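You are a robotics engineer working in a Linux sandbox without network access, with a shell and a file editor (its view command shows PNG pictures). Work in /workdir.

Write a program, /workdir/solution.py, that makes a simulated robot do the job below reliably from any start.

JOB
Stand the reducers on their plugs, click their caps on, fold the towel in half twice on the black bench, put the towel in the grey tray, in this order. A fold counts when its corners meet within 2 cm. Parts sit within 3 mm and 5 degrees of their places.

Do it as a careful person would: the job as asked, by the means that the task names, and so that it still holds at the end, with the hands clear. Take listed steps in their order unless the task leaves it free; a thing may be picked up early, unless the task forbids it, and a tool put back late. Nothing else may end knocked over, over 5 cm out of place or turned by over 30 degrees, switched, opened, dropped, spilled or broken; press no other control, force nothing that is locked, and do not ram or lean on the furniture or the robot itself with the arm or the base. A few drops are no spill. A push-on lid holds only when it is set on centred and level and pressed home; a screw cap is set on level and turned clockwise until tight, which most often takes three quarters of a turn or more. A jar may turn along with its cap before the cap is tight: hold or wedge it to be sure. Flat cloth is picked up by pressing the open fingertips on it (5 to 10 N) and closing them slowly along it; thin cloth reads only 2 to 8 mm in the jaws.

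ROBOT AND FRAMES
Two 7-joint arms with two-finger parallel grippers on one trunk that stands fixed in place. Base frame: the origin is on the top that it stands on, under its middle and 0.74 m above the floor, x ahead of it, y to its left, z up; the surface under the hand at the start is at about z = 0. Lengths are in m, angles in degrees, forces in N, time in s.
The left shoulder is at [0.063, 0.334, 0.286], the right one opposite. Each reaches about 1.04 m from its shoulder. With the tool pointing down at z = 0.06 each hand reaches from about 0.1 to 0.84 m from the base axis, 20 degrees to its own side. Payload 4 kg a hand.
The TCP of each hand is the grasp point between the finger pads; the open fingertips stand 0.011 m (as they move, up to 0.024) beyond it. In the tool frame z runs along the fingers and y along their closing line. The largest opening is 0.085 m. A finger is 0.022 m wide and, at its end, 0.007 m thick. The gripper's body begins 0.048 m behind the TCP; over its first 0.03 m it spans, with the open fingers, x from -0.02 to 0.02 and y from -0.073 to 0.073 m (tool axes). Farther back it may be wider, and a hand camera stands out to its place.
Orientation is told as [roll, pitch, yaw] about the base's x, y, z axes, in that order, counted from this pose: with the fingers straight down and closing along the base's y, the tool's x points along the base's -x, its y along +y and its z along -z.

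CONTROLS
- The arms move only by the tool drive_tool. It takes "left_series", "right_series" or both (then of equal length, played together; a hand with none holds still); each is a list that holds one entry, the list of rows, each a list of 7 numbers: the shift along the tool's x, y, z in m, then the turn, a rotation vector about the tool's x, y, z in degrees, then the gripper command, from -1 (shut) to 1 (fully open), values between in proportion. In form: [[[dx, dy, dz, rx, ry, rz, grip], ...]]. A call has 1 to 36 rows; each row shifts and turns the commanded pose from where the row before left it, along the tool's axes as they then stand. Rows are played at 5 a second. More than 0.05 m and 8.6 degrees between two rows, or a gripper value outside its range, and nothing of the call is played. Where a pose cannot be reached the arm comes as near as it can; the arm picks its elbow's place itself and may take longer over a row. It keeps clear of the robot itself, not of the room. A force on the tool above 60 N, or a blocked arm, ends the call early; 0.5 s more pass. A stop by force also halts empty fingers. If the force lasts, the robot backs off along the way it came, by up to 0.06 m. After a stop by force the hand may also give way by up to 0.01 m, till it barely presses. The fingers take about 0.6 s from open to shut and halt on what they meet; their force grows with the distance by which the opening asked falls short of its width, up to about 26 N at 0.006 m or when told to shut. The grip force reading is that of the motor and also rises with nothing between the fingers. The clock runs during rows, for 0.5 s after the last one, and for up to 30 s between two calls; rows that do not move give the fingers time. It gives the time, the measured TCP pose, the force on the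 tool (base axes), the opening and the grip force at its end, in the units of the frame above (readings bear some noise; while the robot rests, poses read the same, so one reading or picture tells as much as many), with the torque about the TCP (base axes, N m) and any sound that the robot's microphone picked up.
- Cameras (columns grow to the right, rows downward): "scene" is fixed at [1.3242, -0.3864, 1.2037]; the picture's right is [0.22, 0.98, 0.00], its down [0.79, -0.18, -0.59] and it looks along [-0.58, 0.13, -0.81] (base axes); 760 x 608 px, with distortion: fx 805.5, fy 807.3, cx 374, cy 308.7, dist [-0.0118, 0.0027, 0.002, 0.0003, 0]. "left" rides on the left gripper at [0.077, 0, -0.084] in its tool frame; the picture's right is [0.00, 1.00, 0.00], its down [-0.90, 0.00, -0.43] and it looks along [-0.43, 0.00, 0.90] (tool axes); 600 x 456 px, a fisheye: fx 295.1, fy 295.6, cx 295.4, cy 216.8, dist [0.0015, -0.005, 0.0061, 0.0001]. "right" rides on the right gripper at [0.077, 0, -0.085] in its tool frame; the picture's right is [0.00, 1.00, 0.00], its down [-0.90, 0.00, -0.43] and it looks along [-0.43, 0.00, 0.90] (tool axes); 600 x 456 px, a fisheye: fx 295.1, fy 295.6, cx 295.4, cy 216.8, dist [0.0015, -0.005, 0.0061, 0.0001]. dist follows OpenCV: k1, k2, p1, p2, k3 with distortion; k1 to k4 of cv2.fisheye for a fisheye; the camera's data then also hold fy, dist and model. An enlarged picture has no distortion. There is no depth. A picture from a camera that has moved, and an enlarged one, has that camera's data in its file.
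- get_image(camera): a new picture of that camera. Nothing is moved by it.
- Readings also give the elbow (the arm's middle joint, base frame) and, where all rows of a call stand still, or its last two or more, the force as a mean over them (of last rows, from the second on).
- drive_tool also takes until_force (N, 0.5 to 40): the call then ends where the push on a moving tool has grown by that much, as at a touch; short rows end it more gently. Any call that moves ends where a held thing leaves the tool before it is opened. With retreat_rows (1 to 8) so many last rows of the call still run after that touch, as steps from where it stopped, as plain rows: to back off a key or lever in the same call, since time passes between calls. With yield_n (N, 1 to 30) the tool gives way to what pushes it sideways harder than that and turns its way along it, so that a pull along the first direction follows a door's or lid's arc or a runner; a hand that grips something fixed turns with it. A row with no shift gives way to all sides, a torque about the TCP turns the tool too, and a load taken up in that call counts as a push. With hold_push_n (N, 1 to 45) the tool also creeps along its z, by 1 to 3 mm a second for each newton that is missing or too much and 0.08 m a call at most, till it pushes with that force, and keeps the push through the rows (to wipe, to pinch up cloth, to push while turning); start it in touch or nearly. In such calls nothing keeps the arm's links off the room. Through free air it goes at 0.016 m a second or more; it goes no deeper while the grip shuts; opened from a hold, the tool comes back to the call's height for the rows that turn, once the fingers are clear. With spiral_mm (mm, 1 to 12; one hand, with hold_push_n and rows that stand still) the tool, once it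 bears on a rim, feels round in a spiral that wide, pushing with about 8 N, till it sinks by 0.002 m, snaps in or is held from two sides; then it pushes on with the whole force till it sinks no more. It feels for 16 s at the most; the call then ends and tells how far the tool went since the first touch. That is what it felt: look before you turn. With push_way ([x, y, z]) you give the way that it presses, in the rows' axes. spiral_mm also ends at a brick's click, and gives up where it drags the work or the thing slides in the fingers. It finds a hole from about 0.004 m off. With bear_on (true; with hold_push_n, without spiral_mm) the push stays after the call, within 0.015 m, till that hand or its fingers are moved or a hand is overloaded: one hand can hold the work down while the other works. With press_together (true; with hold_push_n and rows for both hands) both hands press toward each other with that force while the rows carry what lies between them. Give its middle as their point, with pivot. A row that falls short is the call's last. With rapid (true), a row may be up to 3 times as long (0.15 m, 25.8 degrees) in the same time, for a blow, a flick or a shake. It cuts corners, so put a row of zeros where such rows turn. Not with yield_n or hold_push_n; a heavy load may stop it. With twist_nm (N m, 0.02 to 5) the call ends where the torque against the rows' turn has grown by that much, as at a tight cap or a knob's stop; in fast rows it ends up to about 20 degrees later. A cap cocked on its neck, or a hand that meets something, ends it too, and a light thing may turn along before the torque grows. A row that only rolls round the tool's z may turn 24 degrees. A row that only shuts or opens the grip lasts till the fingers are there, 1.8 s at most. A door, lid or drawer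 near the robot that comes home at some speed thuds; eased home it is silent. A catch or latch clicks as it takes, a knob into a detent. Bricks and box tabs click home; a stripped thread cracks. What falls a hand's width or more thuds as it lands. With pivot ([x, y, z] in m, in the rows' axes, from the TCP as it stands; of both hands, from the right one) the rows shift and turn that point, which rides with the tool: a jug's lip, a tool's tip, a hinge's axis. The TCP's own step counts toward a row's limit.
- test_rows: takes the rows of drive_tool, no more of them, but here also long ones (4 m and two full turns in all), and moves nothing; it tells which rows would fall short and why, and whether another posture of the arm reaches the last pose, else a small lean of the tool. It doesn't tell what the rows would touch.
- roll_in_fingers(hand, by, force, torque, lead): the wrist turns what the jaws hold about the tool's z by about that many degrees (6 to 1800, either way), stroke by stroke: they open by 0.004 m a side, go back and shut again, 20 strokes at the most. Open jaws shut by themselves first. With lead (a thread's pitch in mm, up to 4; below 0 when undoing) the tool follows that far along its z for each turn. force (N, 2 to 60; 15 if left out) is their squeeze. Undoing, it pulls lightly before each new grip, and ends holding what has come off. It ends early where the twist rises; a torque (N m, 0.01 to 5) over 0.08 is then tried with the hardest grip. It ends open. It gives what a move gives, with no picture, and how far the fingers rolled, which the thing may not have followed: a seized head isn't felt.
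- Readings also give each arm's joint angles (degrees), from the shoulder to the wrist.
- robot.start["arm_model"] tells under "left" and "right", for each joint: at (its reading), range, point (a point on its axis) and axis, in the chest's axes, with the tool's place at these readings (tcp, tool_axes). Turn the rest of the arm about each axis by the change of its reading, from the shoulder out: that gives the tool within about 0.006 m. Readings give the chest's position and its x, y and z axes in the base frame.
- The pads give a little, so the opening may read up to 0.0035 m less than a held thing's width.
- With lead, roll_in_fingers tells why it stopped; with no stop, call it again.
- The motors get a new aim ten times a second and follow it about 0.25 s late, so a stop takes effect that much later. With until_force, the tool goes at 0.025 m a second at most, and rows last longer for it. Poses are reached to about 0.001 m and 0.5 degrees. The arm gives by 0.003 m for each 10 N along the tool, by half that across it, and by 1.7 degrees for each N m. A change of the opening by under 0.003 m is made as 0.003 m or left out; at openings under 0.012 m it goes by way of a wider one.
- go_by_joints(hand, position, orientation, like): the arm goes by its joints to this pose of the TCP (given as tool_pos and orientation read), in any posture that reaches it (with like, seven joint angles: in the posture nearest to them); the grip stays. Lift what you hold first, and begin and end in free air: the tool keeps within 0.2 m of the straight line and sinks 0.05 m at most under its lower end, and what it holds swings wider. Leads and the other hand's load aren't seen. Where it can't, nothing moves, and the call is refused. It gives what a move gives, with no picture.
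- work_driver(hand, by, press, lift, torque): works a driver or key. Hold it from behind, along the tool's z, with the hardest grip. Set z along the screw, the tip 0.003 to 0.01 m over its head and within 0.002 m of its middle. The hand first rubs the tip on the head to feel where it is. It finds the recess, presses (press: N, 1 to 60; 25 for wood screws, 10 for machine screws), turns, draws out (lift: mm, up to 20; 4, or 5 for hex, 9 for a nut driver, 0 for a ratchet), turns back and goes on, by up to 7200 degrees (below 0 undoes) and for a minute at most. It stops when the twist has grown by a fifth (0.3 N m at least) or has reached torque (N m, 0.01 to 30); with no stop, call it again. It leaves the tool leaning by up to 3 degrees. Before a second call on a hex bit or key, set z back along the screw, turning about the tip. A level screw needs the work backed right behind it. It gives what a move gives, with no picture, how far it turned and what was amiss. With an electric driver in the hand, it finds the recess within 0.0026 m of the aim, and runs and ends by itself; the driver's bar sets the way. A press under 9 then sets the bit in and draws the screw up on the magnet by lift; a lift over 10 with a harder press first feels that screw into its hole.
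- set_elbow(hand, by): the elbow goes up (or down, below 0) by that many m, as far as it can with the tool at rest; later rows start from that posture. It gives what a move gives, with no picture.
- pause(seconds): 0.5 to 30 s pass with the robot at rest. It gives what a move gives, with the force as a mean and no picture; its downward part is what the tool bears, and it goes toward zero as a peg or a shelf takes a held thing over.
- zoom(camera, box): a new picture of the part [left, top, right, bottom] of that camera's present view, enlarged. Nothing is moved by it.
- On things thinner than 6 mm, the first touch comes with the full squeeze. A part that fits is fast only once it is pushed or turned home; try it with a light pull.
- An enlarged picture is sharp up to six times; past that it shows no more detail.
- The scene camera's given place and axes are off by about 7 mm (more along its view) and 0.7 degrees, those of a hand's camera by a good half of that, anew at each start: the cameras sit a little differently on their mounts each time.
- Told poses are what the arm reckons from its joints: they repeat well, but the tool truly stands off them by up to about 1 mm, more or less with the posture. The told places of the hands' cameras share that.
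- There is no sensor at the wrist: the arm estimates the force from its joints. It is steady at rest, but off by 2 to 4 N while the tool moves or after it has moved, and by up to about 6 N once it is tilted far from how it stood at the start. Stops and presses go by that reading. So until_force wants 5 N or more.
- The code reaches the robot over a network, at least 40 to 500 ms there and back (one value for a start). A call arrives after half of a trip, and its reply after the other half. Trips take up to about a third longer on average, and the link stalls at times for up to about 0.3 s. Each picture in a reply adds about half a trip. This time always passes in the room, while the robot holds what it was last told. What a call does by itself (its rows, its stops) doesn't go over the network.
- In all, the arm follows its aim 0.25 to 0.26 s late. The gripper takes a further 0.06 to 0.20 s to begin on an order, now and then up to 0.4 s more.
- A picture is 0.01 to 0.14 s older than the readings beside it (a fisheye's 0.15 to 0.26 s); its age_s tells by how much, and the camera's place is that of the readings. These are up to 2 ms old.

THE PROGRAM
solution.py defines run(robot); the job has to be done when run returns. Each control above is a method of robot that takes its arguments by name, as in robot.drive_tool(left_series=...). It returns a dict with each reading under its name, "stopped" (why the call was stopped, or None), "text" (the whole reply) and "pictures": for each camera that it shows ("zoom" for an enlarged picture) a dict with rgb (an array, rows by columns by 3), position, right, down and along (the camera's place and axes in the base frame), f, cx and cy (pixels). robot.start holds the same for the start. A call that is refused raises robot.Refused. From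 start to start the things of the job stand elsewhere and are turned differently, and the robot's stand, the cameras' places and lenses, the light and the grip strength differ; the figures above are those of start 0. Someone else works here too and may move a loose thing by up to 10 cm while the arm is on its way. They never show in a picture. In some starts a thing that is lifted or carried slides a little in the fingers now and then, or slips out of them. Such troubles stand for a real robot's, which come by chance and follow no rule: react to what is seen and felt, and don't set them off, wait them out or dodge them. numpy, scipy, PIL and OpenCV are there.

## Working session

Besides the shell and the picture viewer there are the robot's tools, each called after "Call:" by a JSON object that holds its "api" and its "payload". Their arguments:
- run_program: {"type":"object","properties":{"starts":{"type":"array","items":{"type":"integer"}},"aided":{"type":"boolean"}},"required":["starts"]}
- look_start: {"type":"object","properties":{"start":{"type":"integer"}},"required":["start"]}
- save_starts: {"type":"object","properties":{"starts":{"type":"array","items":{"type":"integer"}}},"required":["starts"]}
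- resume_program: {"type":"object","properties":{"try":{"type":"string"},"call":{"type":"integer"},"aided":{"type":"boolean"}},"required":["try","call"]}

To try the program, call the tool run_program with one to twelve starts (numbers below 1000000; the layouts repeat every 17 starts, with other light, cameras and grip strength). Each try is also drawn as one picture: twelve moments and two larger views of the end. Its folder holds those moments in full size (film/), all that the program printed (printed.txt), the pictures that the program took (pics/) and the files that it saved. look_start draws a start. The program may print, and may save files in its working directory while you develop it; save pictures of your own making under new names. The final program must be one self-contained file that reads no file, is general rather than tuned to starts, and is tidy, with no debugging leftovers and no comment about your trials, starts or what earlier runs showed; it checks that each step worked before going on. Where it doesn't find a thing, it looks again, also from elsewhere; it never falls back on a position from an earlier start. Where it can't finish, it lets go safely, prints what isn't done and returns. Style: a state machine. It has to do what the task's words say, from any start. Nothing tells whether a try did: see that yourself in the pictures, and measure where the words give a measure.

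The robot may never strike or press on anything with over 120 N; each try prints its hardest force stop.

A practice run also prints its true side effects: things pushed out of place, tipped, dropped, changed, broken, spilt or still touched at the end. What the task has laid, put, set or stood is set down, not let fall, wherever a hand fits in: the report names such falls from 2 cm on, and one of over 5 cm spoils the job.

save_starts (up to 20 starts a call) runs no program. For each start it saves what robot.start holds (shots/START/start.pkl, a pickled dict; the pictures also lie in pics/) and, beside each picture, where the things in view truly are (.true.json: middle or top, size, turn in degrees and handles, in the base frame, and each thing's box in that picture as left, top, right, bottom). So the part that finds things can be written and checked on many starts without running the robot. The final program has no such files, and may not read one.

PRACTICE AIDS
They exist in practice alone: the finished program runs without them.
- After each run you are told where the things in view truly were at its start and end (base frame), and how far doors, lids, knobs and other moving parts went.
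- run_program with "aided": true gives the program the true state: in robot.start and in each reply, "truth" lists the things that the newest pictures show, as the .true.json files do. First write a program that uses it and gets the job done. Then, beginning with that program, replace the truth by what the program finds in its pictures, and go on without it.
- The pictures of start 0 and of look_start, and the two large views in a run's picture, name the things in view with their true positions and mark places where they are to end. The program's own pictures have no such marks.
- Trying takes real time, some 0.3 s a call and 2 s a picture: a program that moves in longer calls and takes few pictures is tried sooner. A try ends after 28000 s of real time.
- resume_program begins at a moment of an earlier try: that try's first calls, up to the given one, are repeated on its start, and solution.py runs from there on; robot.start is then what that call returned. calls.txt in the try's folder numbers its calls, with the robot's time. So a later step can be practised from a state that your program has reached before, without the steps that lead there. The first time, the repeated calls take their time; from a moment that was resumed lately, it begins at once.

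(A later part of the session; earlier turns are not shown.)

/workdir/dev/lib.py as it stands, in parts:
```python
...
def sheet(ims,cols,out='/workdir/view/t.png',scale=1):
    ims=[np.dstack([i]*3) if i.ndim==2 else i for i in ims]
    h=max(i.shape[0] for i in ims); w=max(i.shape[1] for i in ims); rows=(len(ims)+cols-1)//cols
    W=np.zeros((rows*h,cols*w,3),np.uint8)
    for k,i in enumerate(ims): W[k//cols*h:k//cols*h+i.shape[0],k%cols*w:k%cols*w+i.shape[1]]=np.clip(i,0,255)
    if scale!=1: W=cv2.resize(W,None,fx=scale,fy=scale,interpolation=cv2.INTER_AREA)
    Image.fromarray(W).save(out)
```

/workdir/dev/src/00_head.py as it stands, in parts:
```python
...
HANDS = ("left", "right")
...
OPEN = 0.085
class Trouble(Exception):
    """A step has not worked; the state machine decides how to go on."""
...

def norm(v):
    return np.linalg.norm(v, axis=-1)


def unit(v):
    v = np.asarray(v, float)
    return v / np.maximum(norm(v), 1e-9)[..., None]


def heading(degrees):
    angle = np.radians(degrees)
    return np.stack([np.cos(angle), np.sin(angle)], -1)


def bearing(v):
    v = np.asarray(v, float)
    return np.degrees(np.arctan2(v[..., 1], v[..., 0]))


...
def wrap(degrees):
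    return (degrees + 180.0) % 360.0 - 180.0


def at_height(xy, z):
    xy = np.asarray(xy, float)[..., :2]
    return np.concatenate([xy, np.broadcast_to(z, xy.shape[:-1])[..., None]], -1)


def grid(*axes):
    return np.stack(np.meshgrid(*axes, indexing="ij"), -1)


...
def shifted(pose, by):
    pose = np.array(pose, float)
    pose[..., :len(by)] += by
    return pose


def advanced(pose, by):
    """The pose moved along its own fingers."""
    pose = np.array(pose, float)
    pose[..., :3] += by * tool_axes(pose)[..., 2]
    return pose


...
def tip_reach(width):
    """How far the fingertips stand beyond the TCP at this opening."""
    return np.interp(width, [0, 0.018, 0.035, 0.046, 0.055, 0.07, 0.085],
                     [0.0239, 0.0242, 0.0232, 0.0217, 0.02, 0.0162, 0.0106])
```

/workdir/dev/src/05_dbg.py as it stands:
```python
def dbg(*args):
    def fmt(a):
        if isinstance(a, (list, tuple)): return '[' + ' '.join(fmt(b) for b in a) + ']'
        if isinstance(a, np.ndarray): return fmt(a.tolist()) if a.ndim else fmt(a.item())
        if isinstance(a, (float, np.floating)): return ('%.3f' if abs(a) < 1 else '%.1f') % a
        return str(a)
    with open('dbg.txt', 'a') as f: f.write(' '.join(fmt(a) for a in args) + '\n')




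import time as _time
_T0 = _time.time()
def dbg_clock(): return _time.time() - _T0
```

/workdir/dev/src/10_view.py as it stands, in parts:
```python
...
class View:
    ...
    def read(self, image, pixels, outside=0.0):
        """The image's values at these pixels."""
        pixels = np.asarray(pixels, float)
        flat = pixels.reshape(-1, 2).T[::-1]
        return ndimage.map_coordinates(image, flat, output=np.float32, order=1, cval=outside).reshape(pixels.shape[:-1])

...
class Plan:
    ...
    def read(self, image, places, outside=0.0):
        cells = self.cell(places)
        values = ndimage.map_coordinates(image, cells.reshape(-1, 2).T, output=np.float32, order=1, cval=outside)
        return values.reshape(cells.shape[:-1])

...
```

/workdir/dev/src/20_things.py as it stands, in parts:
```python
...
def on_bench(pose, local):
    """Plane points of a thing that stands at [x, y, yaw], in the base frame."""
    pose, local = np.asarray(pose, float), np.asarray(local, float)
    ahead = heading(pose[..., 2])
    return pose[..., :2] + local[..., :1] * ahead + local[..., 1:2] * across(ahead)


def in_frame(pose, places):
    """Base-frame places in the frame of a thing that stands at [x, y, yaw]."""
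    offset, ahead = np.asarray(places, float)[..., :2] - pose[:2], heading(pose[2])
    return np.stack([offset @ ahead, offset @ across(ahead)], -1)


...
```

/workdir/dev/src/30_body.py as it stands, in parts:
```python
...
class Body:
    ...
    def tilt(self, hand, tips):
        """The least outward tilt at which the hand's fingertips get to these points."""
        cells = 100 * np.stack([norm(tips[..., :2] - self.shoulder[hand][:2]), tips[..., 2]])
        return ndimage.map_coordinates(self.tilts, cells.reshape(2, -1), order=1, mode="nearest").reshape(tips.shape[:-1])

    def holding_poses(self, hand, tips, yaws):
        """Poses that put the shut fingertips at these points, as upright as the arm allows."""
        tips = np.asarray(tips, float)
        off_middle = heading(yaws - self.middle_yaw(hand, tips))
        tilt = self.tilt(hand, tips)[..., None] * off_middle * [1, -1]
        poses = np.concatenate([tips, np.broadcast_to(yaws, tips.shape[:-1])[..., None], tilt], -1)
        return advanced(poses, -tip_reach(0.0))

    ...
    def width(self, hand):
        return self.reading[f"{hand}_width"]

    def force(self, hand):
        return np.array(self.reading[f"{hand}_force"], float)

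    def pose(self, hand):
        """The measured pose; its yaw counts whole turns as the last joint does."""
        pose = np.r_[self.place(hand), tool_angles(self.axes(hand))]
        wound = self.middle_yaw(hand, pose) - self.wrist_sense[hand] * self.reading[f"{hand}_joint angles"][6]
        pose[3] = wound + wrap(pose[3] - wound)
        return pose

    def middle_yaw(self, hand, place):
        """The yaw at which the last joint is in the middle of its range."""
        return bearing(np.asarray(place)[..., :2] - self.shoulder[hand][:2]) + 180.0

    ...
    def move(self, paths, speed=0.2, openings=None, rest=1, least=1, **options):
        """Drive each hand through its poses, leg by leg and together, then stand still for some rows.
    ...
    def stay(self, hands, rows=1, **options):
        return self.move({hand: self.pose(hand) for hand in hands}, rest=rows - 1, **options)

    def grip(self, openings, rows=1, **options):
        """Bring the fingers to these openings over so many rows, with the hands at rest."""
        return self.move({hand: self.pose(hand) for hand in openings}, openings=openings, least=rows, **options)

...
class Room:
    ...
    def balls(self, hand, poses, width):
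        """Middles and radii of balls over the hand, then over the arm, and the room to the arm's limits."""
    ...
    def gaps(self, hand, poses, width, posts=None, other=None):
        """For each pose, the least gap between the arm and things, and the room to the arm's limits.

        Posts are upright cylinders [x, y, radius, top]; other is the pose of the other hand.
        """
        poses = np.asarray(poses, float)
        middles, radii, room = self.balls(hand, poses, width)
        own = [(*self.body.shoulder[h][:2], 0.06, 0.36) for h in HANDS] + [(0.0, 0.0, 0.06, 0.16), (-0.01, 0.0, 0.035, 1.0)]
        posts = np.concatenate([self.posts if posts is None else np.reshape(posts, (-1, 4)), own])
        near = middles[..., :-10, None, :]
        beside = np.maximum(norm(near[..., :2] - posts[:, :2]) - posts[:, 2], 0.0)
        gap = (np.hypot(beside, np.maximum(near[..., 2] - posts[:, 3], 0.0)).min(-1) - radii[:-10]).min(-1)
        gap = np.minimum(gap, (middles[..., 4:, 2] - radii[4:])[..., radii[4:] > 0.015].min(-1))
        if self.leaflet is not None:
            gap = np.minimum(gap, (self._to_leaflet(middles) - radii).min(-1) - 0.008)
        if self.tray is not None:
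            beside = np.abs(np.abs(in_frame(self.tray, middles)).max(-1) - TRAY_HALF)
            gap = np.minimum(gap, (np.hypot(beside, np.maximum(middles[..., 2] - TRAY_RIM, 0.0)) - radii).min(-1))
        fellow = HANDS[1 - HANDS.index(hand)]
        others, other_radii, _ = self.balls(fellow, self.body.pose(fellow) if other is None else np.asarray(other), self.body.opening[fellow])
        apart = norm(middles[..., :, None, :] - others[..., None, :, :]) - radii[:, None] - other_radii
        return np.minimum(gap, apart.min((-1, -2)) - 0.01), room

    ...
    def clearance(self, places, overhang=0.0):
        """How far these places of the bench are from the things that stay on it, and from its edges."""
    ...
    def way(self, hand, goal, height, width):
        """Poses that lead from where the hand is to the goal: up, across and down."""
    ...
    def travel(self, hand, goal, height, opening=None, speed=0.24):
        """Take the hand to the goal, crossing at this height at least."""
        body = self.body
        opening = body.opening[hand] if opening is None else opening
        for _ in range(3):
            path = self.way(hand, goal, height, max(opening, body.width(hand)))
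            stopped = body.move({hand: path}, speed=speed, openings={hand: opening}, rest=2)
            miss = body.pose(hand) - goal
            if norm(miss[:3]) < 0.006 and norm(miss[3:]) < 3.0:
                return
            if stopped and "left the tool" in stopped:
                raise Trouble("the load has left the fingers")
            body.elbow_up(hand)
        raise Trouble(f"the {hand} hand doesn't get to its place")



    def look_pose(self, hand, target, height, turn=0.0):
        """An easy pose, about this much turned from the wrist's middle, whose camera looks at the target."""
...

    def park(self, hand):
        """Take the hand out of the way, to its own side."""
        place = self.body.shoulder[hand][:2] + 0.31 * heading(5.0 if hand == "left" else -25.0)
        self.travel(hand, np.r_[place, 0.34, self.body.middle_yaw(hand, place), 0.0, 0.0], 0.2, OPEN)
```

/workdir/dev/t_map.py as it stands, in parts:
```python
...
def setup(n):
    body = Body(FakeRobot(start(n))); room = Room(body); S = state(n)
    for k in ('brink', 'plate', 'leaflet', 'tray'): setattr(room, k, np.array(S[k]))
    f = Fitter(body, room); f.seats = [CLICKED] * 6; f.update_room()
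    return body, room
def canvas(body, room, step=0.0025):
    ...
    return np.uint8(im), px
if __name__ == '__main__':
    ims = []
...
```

```bash
cd /workdir && cat > dev/src/50_towel.py <<'EOF'


# ---------------------------------------------------------------- working the towel

SIDES = {"left": 1.0, "right": -1.0}
CORNER_INSET = 0.027
HELD_WIDTH = 0.0004


@dataclass
class Pinch:
    """Where the fingertips gather cloth, the direction in which they close, and their opening before and after."""
    place: np.ndarray
    closing: float
    opening: float = 0.044
    gathered: float = 0.013
    level: float = 0.002

    @classmethod
    def at_tip(cls, tip):
        return cls(tip.place + CORNER_INSET * tip.inward, bearing(tip.inward) + 90, level=0.004)


@dataclass
class Drape:
    """Cloth between two hands: their gap, and its corners once it is laid, ahead of and beside their middle."""
    gap: float
    corners: np.ndarray
    to_fold: bool = False

    @classmethod
    def of(cls, gap, hang, lead, front, back, to_fold=False):
        return cls(gap, np.array([[-hang, -back / 2], [lead, -front / 2], [lead, front / 2], [-hang, back / 2]]), to_fold)

    @property
    def hang(self):
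        return -self.corners[0, 0]


def border(corners, count=5):
    """Points along the sides of a polygon."""
    return np.concatenate(np.linspace(corners, np.roll(corners, -1, 0), count, endpoint=False))


def long_side_first(corners):
    sides = norm(np.roll(corners, -1, 0) - corners)
    return np.roll(corners, -int(sides[1::2].sum() > sides[::2].sum()), 0)


def fold_pinches(corners, insets=(0.011, 0.011), **how):
    """The pinches at the middles of a rectangle's long sides, by which it is lifted to fold it."""
    corners = long_side_first(corners)
    middles = (corners[[0, 2]] + corners[[1, 3]]) / 2
    line = unit(middles[1] - middles[0])
    return [Pinch(middles[0] + insets[0] * line, bearing(line) + 90, **how), Pinch(middles[1] - insets[1] * line, bearing(line) + 90, **how)]


class Cloth:
    """Takes, carries and lays cloth with one hand or two."""

    def __init__(self, body, room):
        self.body, self.room = body, room
        self.hands = []
        self.turns = {}
        places = on_bench(room.brink, grid(np.arange(-0.8, 0.8, 0.02), np.arange(0.01, 0.5, 0.02)).reshape(-1, 2))
        tilts = np.max([np.abs(body.tilt(hand, at_height(places, 0.02))) for hand in HANDS], 0)
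        self.places = places[(room.clearance(places) > 0.01) & (tilts < 32)]
        widest = self.places[room.clearance(self.places, overhang=-0.05).argmax()]
        self.home = np.r_[on_bench(room.brink, [in_frame(room.brink, widest)[0], 0.13]), room.brink[2]]

    # ------------------------------------------------------------ planning

    def pinch_poses(self, hand, pinch, other):
        """The easiest pose for the pinch with the hand's camera to either side, and the strain of each."""
        middle = self.body.middle_yaw(hand, pinch.place)
        options = grid(middle + (pinch.closing - 90 - middle) % 180 + [-180, 0], np.arange(-36.0, 37.0, 4.0))
        heights = pinch.level + 0.011 * np.sin(np.radians(np.abs(options[..., 1])))
        poses = np.concatenate([at_height(np.broadcast_to(pinch.place, options.shape), heights), options, 0 * options[..., :1]], -1)
        poses = advanced(poses, -tip_reach(pinch.opening))
        strain = self.room.strain(hand, poses, pinch.opening, other=other) + np.abs(options[..., 1]) / 4
        return poses[[0, 1], strain.argmin(1)], strain.min(1)

    def pair_options(self, pinches):
        """The ways to make two pinches at once, the easiest first: strain, and for each hand its pinch and pose."""
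        room, found = self.room, []
        for shared in (dict(zip(HANDS, pinches)), dict(zip(HANDS, pinches[::-1]))):
            (lefts, left_strain), (rights, right_strain) = (self.pinch_poses(hand, shared[hand], room.park_pose(fellow(hand))) for hand in HANDS)
            angle = self.pair_angle(shared["left"].place - shared["right"].place)
            for i, k in itertools.product((0, 1), (0, 1)):
                gap = room.gaps("left", np.array([lefts[i], shifted(lefts[i], [0, 0, 0.06])]), shared["left"].opening, other=rights[k])[0]
                alone = room.gaps("left", lefts[i], shared["left"].opening, other=room.park_pose("right"))[0]
                crowded = max(min(alone, 0.02) - gap.min(), 0.0)
                strain = left_strain[i] + right_strain[k] + 400 * crowded + 100 * (gap.min() < 0) + ((angle - self.home[2]) / 70) ** 4
                found.append((strain, shared, {"left": lefts[i], "right": rights[k]}))
        return sorted(found, key=lambda option: option[0])

    def pair_angle(self, line):
        """The direction of a line from the right hand to the left, within half a turn of the bench's edge."""
        return self.home[2] + wrap(bearing(line) - self.home[2])

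    def turns_of(self, poses):
        """Each hand's yaw against the line between the hands."""
        tips = {hand: advanced(poses[hand], tip_reach(0.0)) for hand in HANDS}
        return {hand: poses[hand][3] - self.pair_angle(tips["left"] - tips["right"]) for hand in HANDS}

    def pair_tips(self, spans, hand):
        """A hand's fingertips for spans, which are [x, y, z, angle, gap] of the line between the two hands."""
        return at_height(spans[..., :2] + SIDES[hand] * spans[..., 4:] / 2 * heading(spans[..., 3]), spans[..., 2])

    def pair_poses(self, spans, turns):
        return {hand: self.body.holding_poses(hand, self.pair_tips(spans, hand), spans[..., 3] + turns[hand]) for hand in HANDS}

    def lay_spans(self, ends, sense, drape, drag):
        """The spans of lays that end at these [x, y, way]; sense is 1 where the left hand is to the right of the way."""
        hang = drape.hang
        steps = np.array([(hang + drag + 0.02, hang + 0.03), (hang + drag - 0.03, hang - 0.02), (0.02 + drag / 2, 0.03), (0.0, 0.008)])
        spans = np.zeros((len(ends), len(steps), 5))
        spans[..., :2] = on_bench(ends[:, None], steps[:, :1] * [-1, 0])
        spans[..., 2], spans[..., 3], spans[..., 4] = steps[:, 1], ends[:, 2:] - 90 * sense, drape.gap
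        return spans

    def edge_spans(self, ends, drape):
        """The spans of lays that draw the hanging cloth in over the bench's front edge."""
        spans = self.lay_spans(ends, 1, drape, 0.0)
        spans[:, :2, :2] = on_bench(ends, (in_frame(self.room.brink, ends)[:, 1:] + 0.04) * [-1, 0])[:, None]
        spans[:, 1:3, 2] = 0.012
        return spans

    def plan_lay(self, drape, turns, senses, drag=0.04, over_edge=False):
        """The strain, the end [x, y, way] and the spans of the easiest lay."""
        body, room = self.body, self.room
        rim = border(drape.corners)
        swept = np.linspace(drape.corners[0], drape.corners[3], 6) - [drag + 0.02, 0]
        pinches = fold_pinches(drape.corners) if drape.to_fold else []
        found = []
        for sense, turn in itertools.product(senses, [0.0] if over_edge else np.arange(-90.0, 91.0, 7.5)):
            ends = np.c_[self.places, np.full(len(self.places), self.home[2] + turn + 90 * sense)]
            clear = room.clearance(on_bench(ends[:, None], rim)).min(1)
            ends, clear = ends[clear > min(0.0, clear.max() - 0.02)], clear[clear > min(0.0, clear.max() - 0.02)]
            spans = self.edge_spans(ends, drape) if over_edge else self.lay_spans(ends, sense, drape, drag)
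            behind = room.clearance(on_bench(ends[:, None], swept), overhang=0.03).min(1)
            cost = 60 * np.maximum(0.05 - clear, 0) + 400 * np.maximum(0.015 - clear, 0) + 150 * np.maximum(0.01 - behind, 0) * (not over_edge)
            cost += 3 * norm(ends[:, :2] - self.home[:2]) + (turn / 80) ** 2
            for hand in HANDS:
                tips = self.pair_tips(spans, hand)
                wound = np.abs(spans[..., 3] + turns[hand] - body.middle_yaw(hand, tips)).max(1)
                cost += (np.abs(body.tilt(hand, tips)).max(1) / 25) ** 3 + (wound / 125) ** 8
            if pinches:
                tips = [at_height(on_bench(ends, pinch.place), 0.05) for pinch in pinches]
                cost += np.min([sum(np.abs(body.tilt(hand, at)) for hand, at in zip(HANDS, order)) for order in (tips, tips[::-1])], 0) / 4
            found.append((cost.min(), ends[cost.argmin()], spans[cost.argmin()]))
        best = None
        for cost, end, spans in sorted(found, key=lambda lay: lay[0])[:10]:
            if best and best[0] < cost:
                break
            poses = self.pair_poses(np.r_[spans, spans[1:3].mean(0, keepdims=True)], turns)
            for hand in HANDS:
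                gap, slack = room.gaps(hand, poses[hand], 0.03, other=poses[fellow(hand)])
                cost += 400 * max(0.015 - gap.min(), 0) + 100 * (min(gap.min(), slack.min()) < 0)
            if pinches:
                cost += self.pair_options(fold_pinches(on_bench(end, drape.corners)))[0][0] / 2
            if best is None or cost < best[0]:
                best = cost, end, spans
        return best

    # ------------------------------------------------------------ doing

    def held_by(self):
        return [hand for hand in self.hands if self.body.width(hand) > HELD_WIDTH]

    def check_hold(self):
        if self.held_by() != self.hands:
            raise Trouble("the towel has slipped out of the fingers")

    def hover(self, pinches, poses):
        for hand in sorted(poses, reverse=True):
            self.room.travel(hand, shifted(poses[hand], [0, 0, 0.07]), 0.13, pinches[hand].opening)

    def pinch(self, pinches, poses):
        """Gather cloth under the fingertips, and squeeze it only once they are off the bench; returns the hands that have it."""
        body = self.body
        body.move({hand: shifted(pose, [0, 0, 0.018]) for hand, pose in poses.items()}, speed=0.15)
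        body.move(poses, speed=0.06)
        body.stay(poses, 4, hold_push_n=6.0)
        dbg('  pressed', *[x for h in poses for x in (h[0], body.pose(h), body.force(h))])
        body.grip({hand: pinches[hand].gathered for hand in poses}, rows=5, hold_push_n=6.0, rest=0)
        body.move({hand: shifted(body.pose(hand), [0, 0, 0.006]) for hand in poses}, rest=0)
        body.grip({hand: 0.0 for hand in poses}, rest=0)
        body.move({hand: shifted(body.pose(hand), [0, 0, 0.012]) for hand in poses}, speed=0.1, rest=0)
        got = [hand for hand in poses if body.width(hand) > HELD_WIDTH]
        dbg('  pinched', got, [body.width(h) * 1e3 for h in poses])
        self.hands = [hand for hand in HANDS if hand in self.hands + got]
        if len(self.hands) == 2:
            self.turns = self.turns_of({hand: body.pose(hand) for hand in HANDS})
        return got

    def span(self):
        left, right = (self.body.tips(hand) for hand in HANDS)
        return np.r_[(left + right) / 2, self.pair_angle(left - right), norm((left - right)[:2])]

    def carry(self, spans, speed=0.12, **options):
        """Take the line between the two hands through these spans."""
        track = [self.span()]
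        for span in np.atleast_2d(spans):
            step = span - track[-1]
            length = norm(step[:3]) + abs(np.radians(step[3]) * span[4] / 2) + abs(step[4]) / 2
            track += list(np.linspace(track[-1], span, 1 + max(1, int(np.ceil(length / (0.2 * speed)))))[1:])
        stopped = self.body.move(self.pair_poses(np.array(track[1:]), self.turns), speed=1.5 * speed, **options)
        dbg('  carried', self.span(), 'miss', (self.span() - track[-1]) * [1e3, 1e3, 1e3, 1, 1e3], [self.body.width(h) * 1e3 for h in HANDS], stopped)
        self.check_hold()
        return stopped

    def draw(self, hand, tips, yaws, speed=0.12):
        """Take one hand's fingertips through these points, at these yaws."""
        track = [np.r_[self.body.tips(hand), self.body.pose(hand)[3]]]
        for goal in np.c_[tips, yaws]:
            length = max(norm(goal[:3] - track[-1][:3]) / (0.2 * speed), abs(goal[3] - track[-1][3]) / 7, 1)
            track += list(np.linspace(track[-1], goal, 1 + int(np.ceil(length)))[1:])
        track = np.array(track[1:])
        stopped = self.body.move({hand: self.body.holding_poses(hand, track[:, :3], track[:, 3])}, speed=1.5 * speed)
        dbg('  drawn', self.body.pose(hand), 'miss', (self.body.tips(hand) - track[-1, :3]) * 1e3, self.body.width(hand) * 1e3, stopped)
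        self.check_hold()

    def stretch(self):
        """Move the hands apart until the cloth between them is taut, and ease it; returns their gap."""
        body = self.body
        for _ in range(5):
            span = self.span()
            stopped = self.carry(np.r_[span[:4], 0.48], speed=0.025, until_force=5.0, rest=0)
            pull = (body.force("right") - body.force("left"))[:2] @ heading(span[3]) / 2
            dbg('  pull', pull, body.force('left'), body.force('right'))
            if not stopped or pull > 2.5:
                break
        span = self.span() - [0, 0, 0, 0, 0.008 + 0.001 * max(pull, 0.0)]
        self.carry(span, rest=0)
        return span[4]

    def lay(self, spans, opening=0.03):
        self.carry(spans[0], speed=0.15, rest=4)
        dbg_cloth(self.body, 'hang')
        self.carry(spans[1:], speed=0.1)
        dbg_cloth(self.body, 'laid')
        self.release(opening)

    def release(self, opening=0.03):
        body, hands, self.hands = self.body, self.hands, []
        body.grip({hand: opening for hand in hands})
        body.move({hand: [shifted(body.pose(hand), [0, 0, rise]) for rise in (0.03, 0.1)] for hand in hands}, speed=0.14, rest=0)
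EOF
python3 - <<'EOF'
p='/workdir/dev/src/30_body.py'; s=open(p).read()
s=s.replace('''        fellow = HANDS[1 - HANDS.index(hand)]
        others, other_radii, _ = self.balls(fellow, self.body.pose(fellow) if other is None else np.asarray(other), self.body.opening[fellow])
''','''        other = self.body.pose(fellow(hand)) if other is None else np.asarray(other)
        others, other_radii, _ = self.balls(fellow(hand), other, self.body.opening[fellow(hand)])
''')
s=s.replace('''    def park(self, hand):
        """Take the hand out of the way, to its own side."""
        place = self.body.shoulder[hand][:2] + 0.31 * heading(5.0 if hand == "left" else -25.0)
        self.travel(hand, np.r_[place, 0.34, self.body.middle_yaw(hand, place), 0.0, 0.0], 0.2, OPEN)''','''    def park_pose(self, hand):
        """A pose out of the way, to the hand's own side."""
        place = self.body.shoulder[hand][:2] + (0.31 * heading(5.0) if hand == "left" else 0.42 * heading(-30.0))
        return np.r_[place, 0.34, self.body.middle_yaw(hand, place), 0.0, 0.0]

    def park(self, hand):
        self.travel(hand, self.park_pose(hand), 0.2, OPEN)''')
s=s.replace('''doesn't get to its place")



''','''doesn't get to its place")

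''')
open(p,'w').write(s)
p='/workdir/dev/src/00_head.py'; s=open(p).read()
s=s.replace('''def norm(v):''','''def fellow(hand):
    return HANDS[1 - HANDS.index(hand)]


def norm(v):''')
open(p,'w').write(s)
EOF
cat >> dev/src/05_dbg.py <<'EOF'
def dbg_cloth(body, what, camera='scene'):
    r = body.robot.get_image(camera=camera)
    t = [x for x in r.get('truth', []) if x['name'] == 'towel']
    if not t: return
    t = t[0]; c = np.array(t['own_corners'])
    dbg('    [%s]' % what, c, 'sides', norm(c - np.roll(c, -1, 0)), 'diag', norm(c[:2] - c[2:]), 'open', t.get('lies_open'), 'top', t.get('top_z'))
EOF
cat > dev/t_lay.py <<'EOF'
exec(open('/workdir/dev/t_map.py').read().split("if __name__")[0])
np.set_printoptions(linewidth=200, suppress=True, precision=3)
ims = []
for n in map(int, sys.argv[1:]):
    body, room = setup(n); cloth = Cloth(body, room)
    h = cloth.home[2]
    cases = [('short in', Drape.of(0.254, 0.372, 0.02, 0.294, 0.294, True), [1], {'left': 135, 'right': 45 }),
             ('short out', Drape.of(0.254, 0.372, 0.02, 0.294, 0.294, True), [-1], {'left': 45, 'right': 135}),
             ('long in', Drape.of(0.348, 0.273, 0.02, 0.39, 0.39, True), [1], {'left': -45, 'right': 45}),
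             ('long out', Drape.of(0.348, 0.273, 0.02, 0.39, 0.39, True), [-1], {'left': 45, 'right': 135}),
             ('diag', Drape.of(0.43, 0.24, 0.02, 0.48, 0.2), [1, -1], {'left': 0, 'right': 0}),
             ('fold', Drape.of(0.27, 0.195, 0.0, 0.294, 0.294, True), [1, -1], {'left': 0, 'right': 0})]
    for name, drape, senses, turns in cases:
        t = time.time(); best = None
        for a, b in itertools.product((0, 180, -180), repeat=2):
            T = {'left': turns['left'] + a, 'right': turns['right'] + b}
            if max(abs(T[k] + h - body.middle_yaw(k, cloth.home[:2])) for k in HANDS) > 135: continue
            t = time.time(); r = cloth.plan_lay(drape, T, senses); dt = time.time() - t
            if best is None or r[0] < best[0][0]: best = r, T, dt
        (cost, end, spans), T, dt = best
        im, px = canvas(body, room)
        cv2.polylines(im, [px(on_bench(end, drape.corners))], True, (0, 255, 0))
        for k, col in (('left', (255, 80, 80)), ('right', (80, 160, 255))):
            tips = cloth.pair_tips(spans, k); cv2.polylines(im, [px(tips)], False, col); cv2.circle(im, tuple(px(tips[-1])), 4, col)
        cv2.circle(im, tuple(px(cloth.home)), 3, (255, 255, 0))
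        cv2.putText(im, '%d %s %.1f (%.1fs) %s' % (n, name, cost, dt, [int(np.abs(body.tilt(k, cloth.pair_tips(spans, k))).max()) for k in HANDS]), (5, 15), 0, 0.45, (255, 255, 0), 1)
        ims.append(im[:270, 20:340])
sheet(ims, 6)
EOF
python3 dev/t_lay.py 0 2 7 11
```

```text
Traceback (most recent call last):
  File "/workdir/dev/t_lay.py", line 20, in <module>
    (cost, end, spans), T, dt = best
    ^^^^^^^^^^^^^^^^^^^^^^^^^
TypeError: cannot unpack non-iterable NoneType object
```

View /workdir/view/t.png

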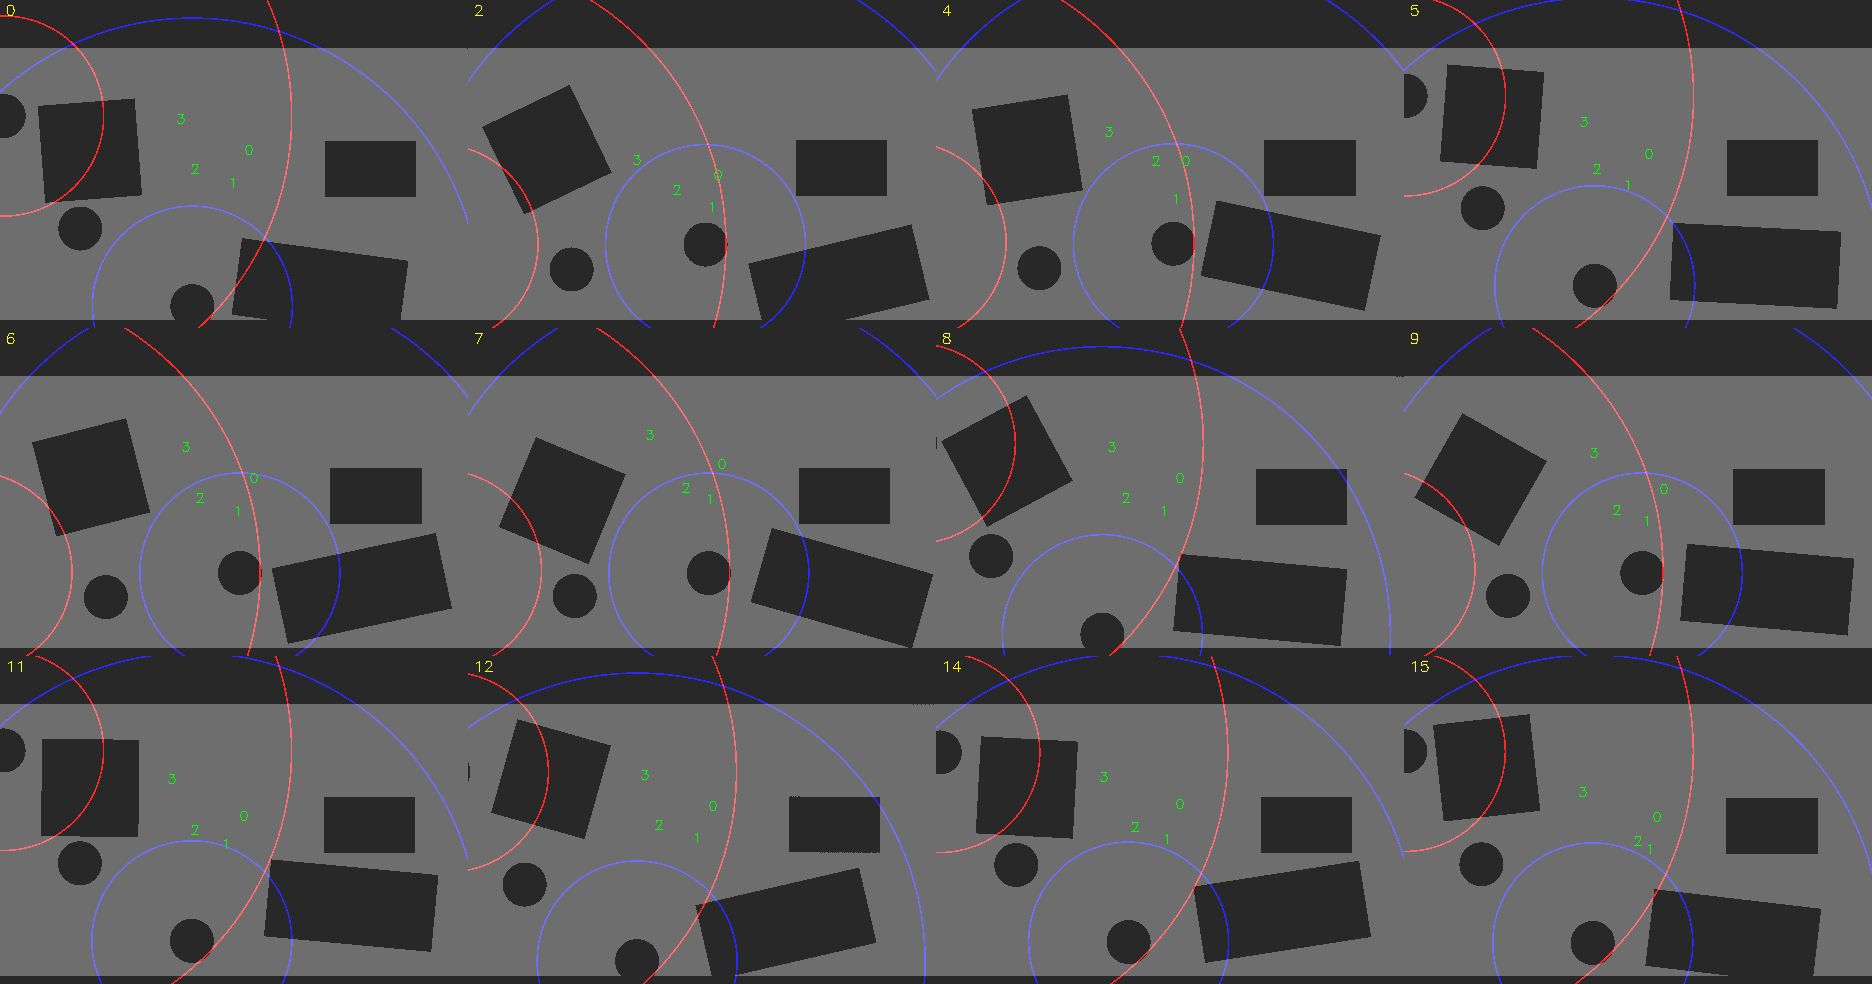

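```bash
cd /workdir && sed -i 's/0.13\]), room.brink\[2\]\]/0.13]), wrap(room.brink[2])]/' dev/src/50_towel.py && python3 dev/t_lay.py 0 2 7 11
```

```text
(no output)
```

View /workdir/view/t.png

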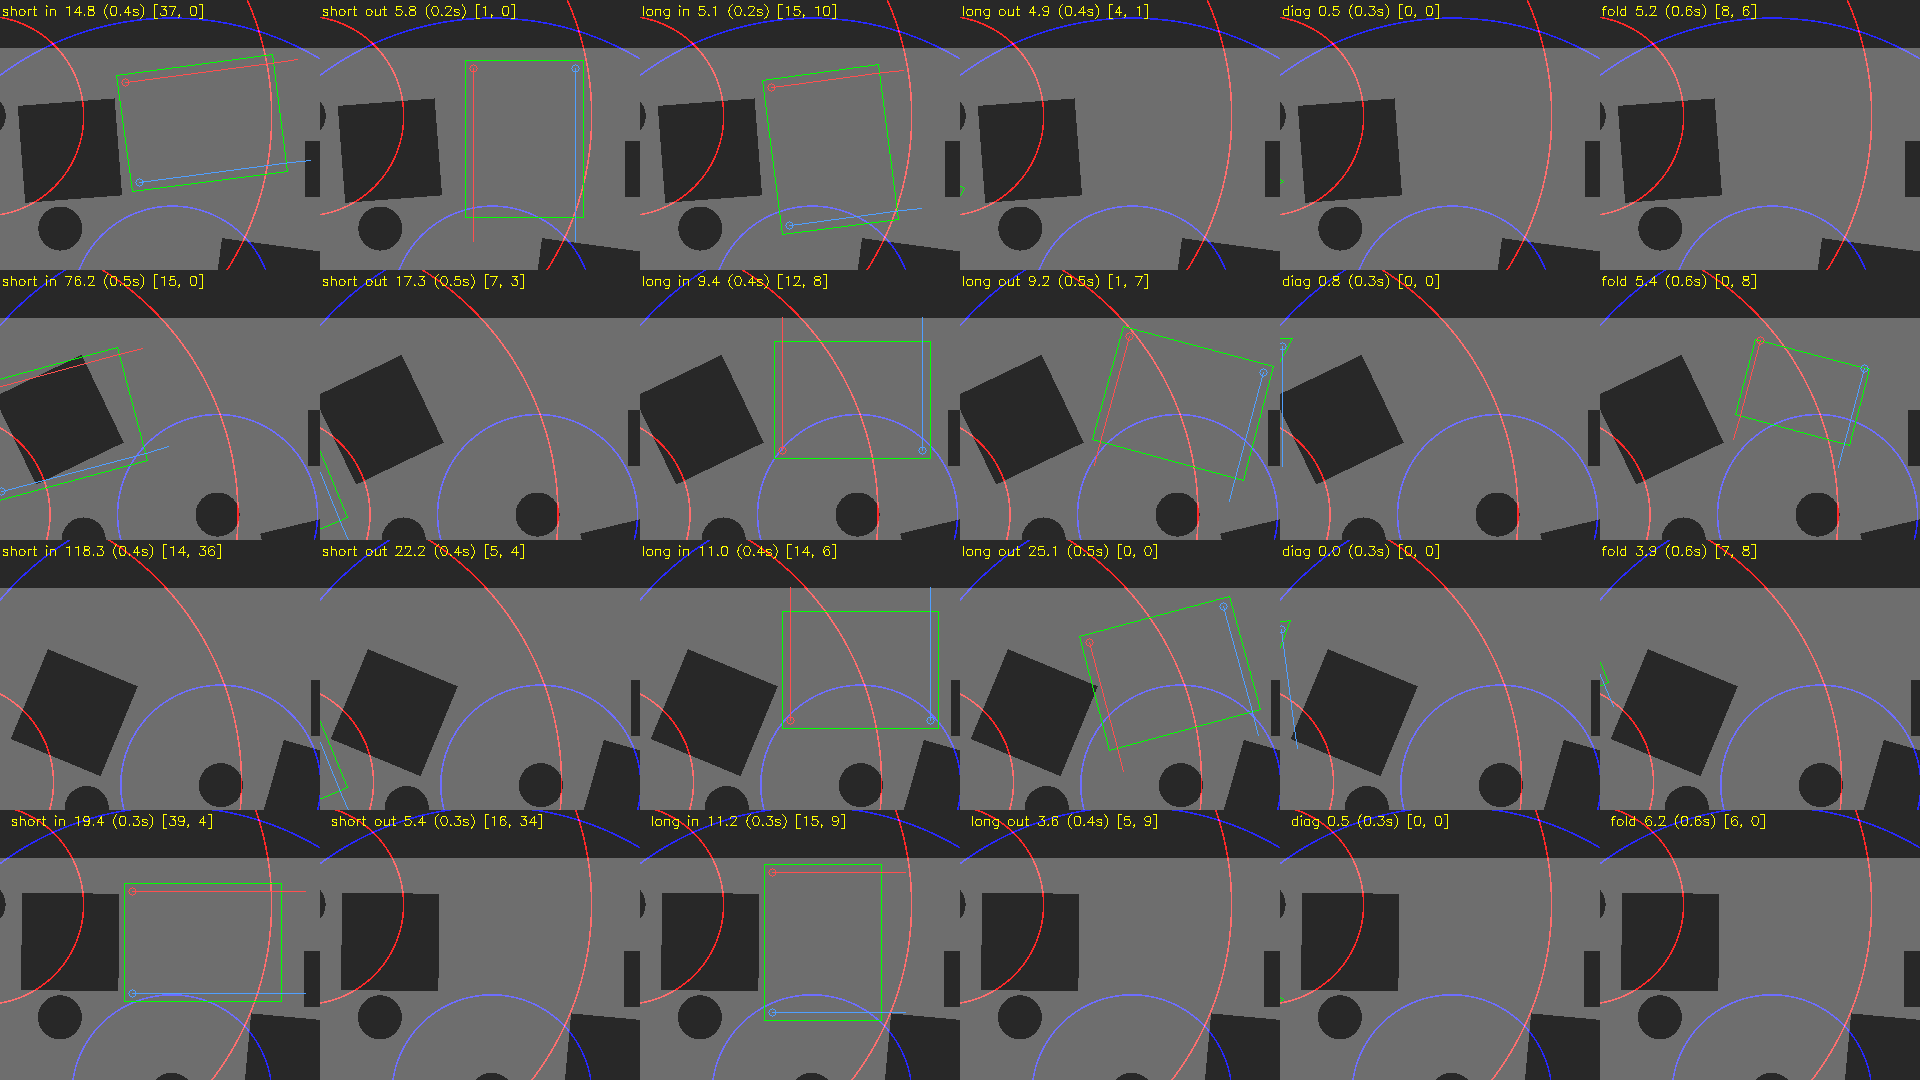

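```bash
cd /workdir && python3 - <<'EOF'
p='/workdir/dev/src/50_towel.py'; s=open(p).read()
s=s.replace('''        places = on_bench(room.brink, grid(np.arange(-0.8, 0.8, 0.02), np.arange(0.01, 0.5, 0.02)).reshape(-1, 2))
        tilts = np.max([np.abs(body.tilt(hand, at_height(places, 0.02))) for hand in HANDS], 0)
        self.places = places[(room.clearance(places) > 0.01) & (tilts < 32)]
        widest = self.places[room.clearance(self.places, overhang=-0.05).argmax()]
        self.home = np.r_[on_bench(room.brink, [in_frame(room.brink, widest)[0], 0.13]), wrap(room.brink[2])]
''','''        between = np.arange(*sorted(in_frame(room.brink, thing)[0] for thing in (room.plate, room.tray)), 0.015)
        places = on_bench(room.brink, grid(between, np.arange(0.015, 0.5, 0.015)).reshape(-1, 2))
        self.places = places[room.clearance(places) > 0.01]
        widest = between[room.clearance(on_bench(room.brink, grid(between, [0.26])[:, 0])).argmax()]
        self.home = np.r_[on_bench(room.brink, [widest, 0.13]), wrap(room.brink[2])]
''')
s=s.replace('''def border(corners, count=5):
    """Points along the sides of a polygon."""
    return np.concatenate(np.linspace(corners, np.roll(corners, -1, 0), count, endpoint=False))
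''','''def border(corners, count=6):
    """Points along the sides of a polygon, and its middle."""
    return np.concatenate([*np.linspace(corners, np.roll(corners, -1, 0), count, endpoint=False), [corners.mean(0)]])
''')
open(p,'w').write(s)
EOF
sed -i "s/ims.append(im\[:270, 20:340\])/ims.append(im[:270, 70:390])/; s/(5, 15), 0, 0.45/(75, 15), 0, 0.45/" dev/t_lay.py; python3 dev/t_lay.py 0 2 7 11
```

```text
(no output)
```

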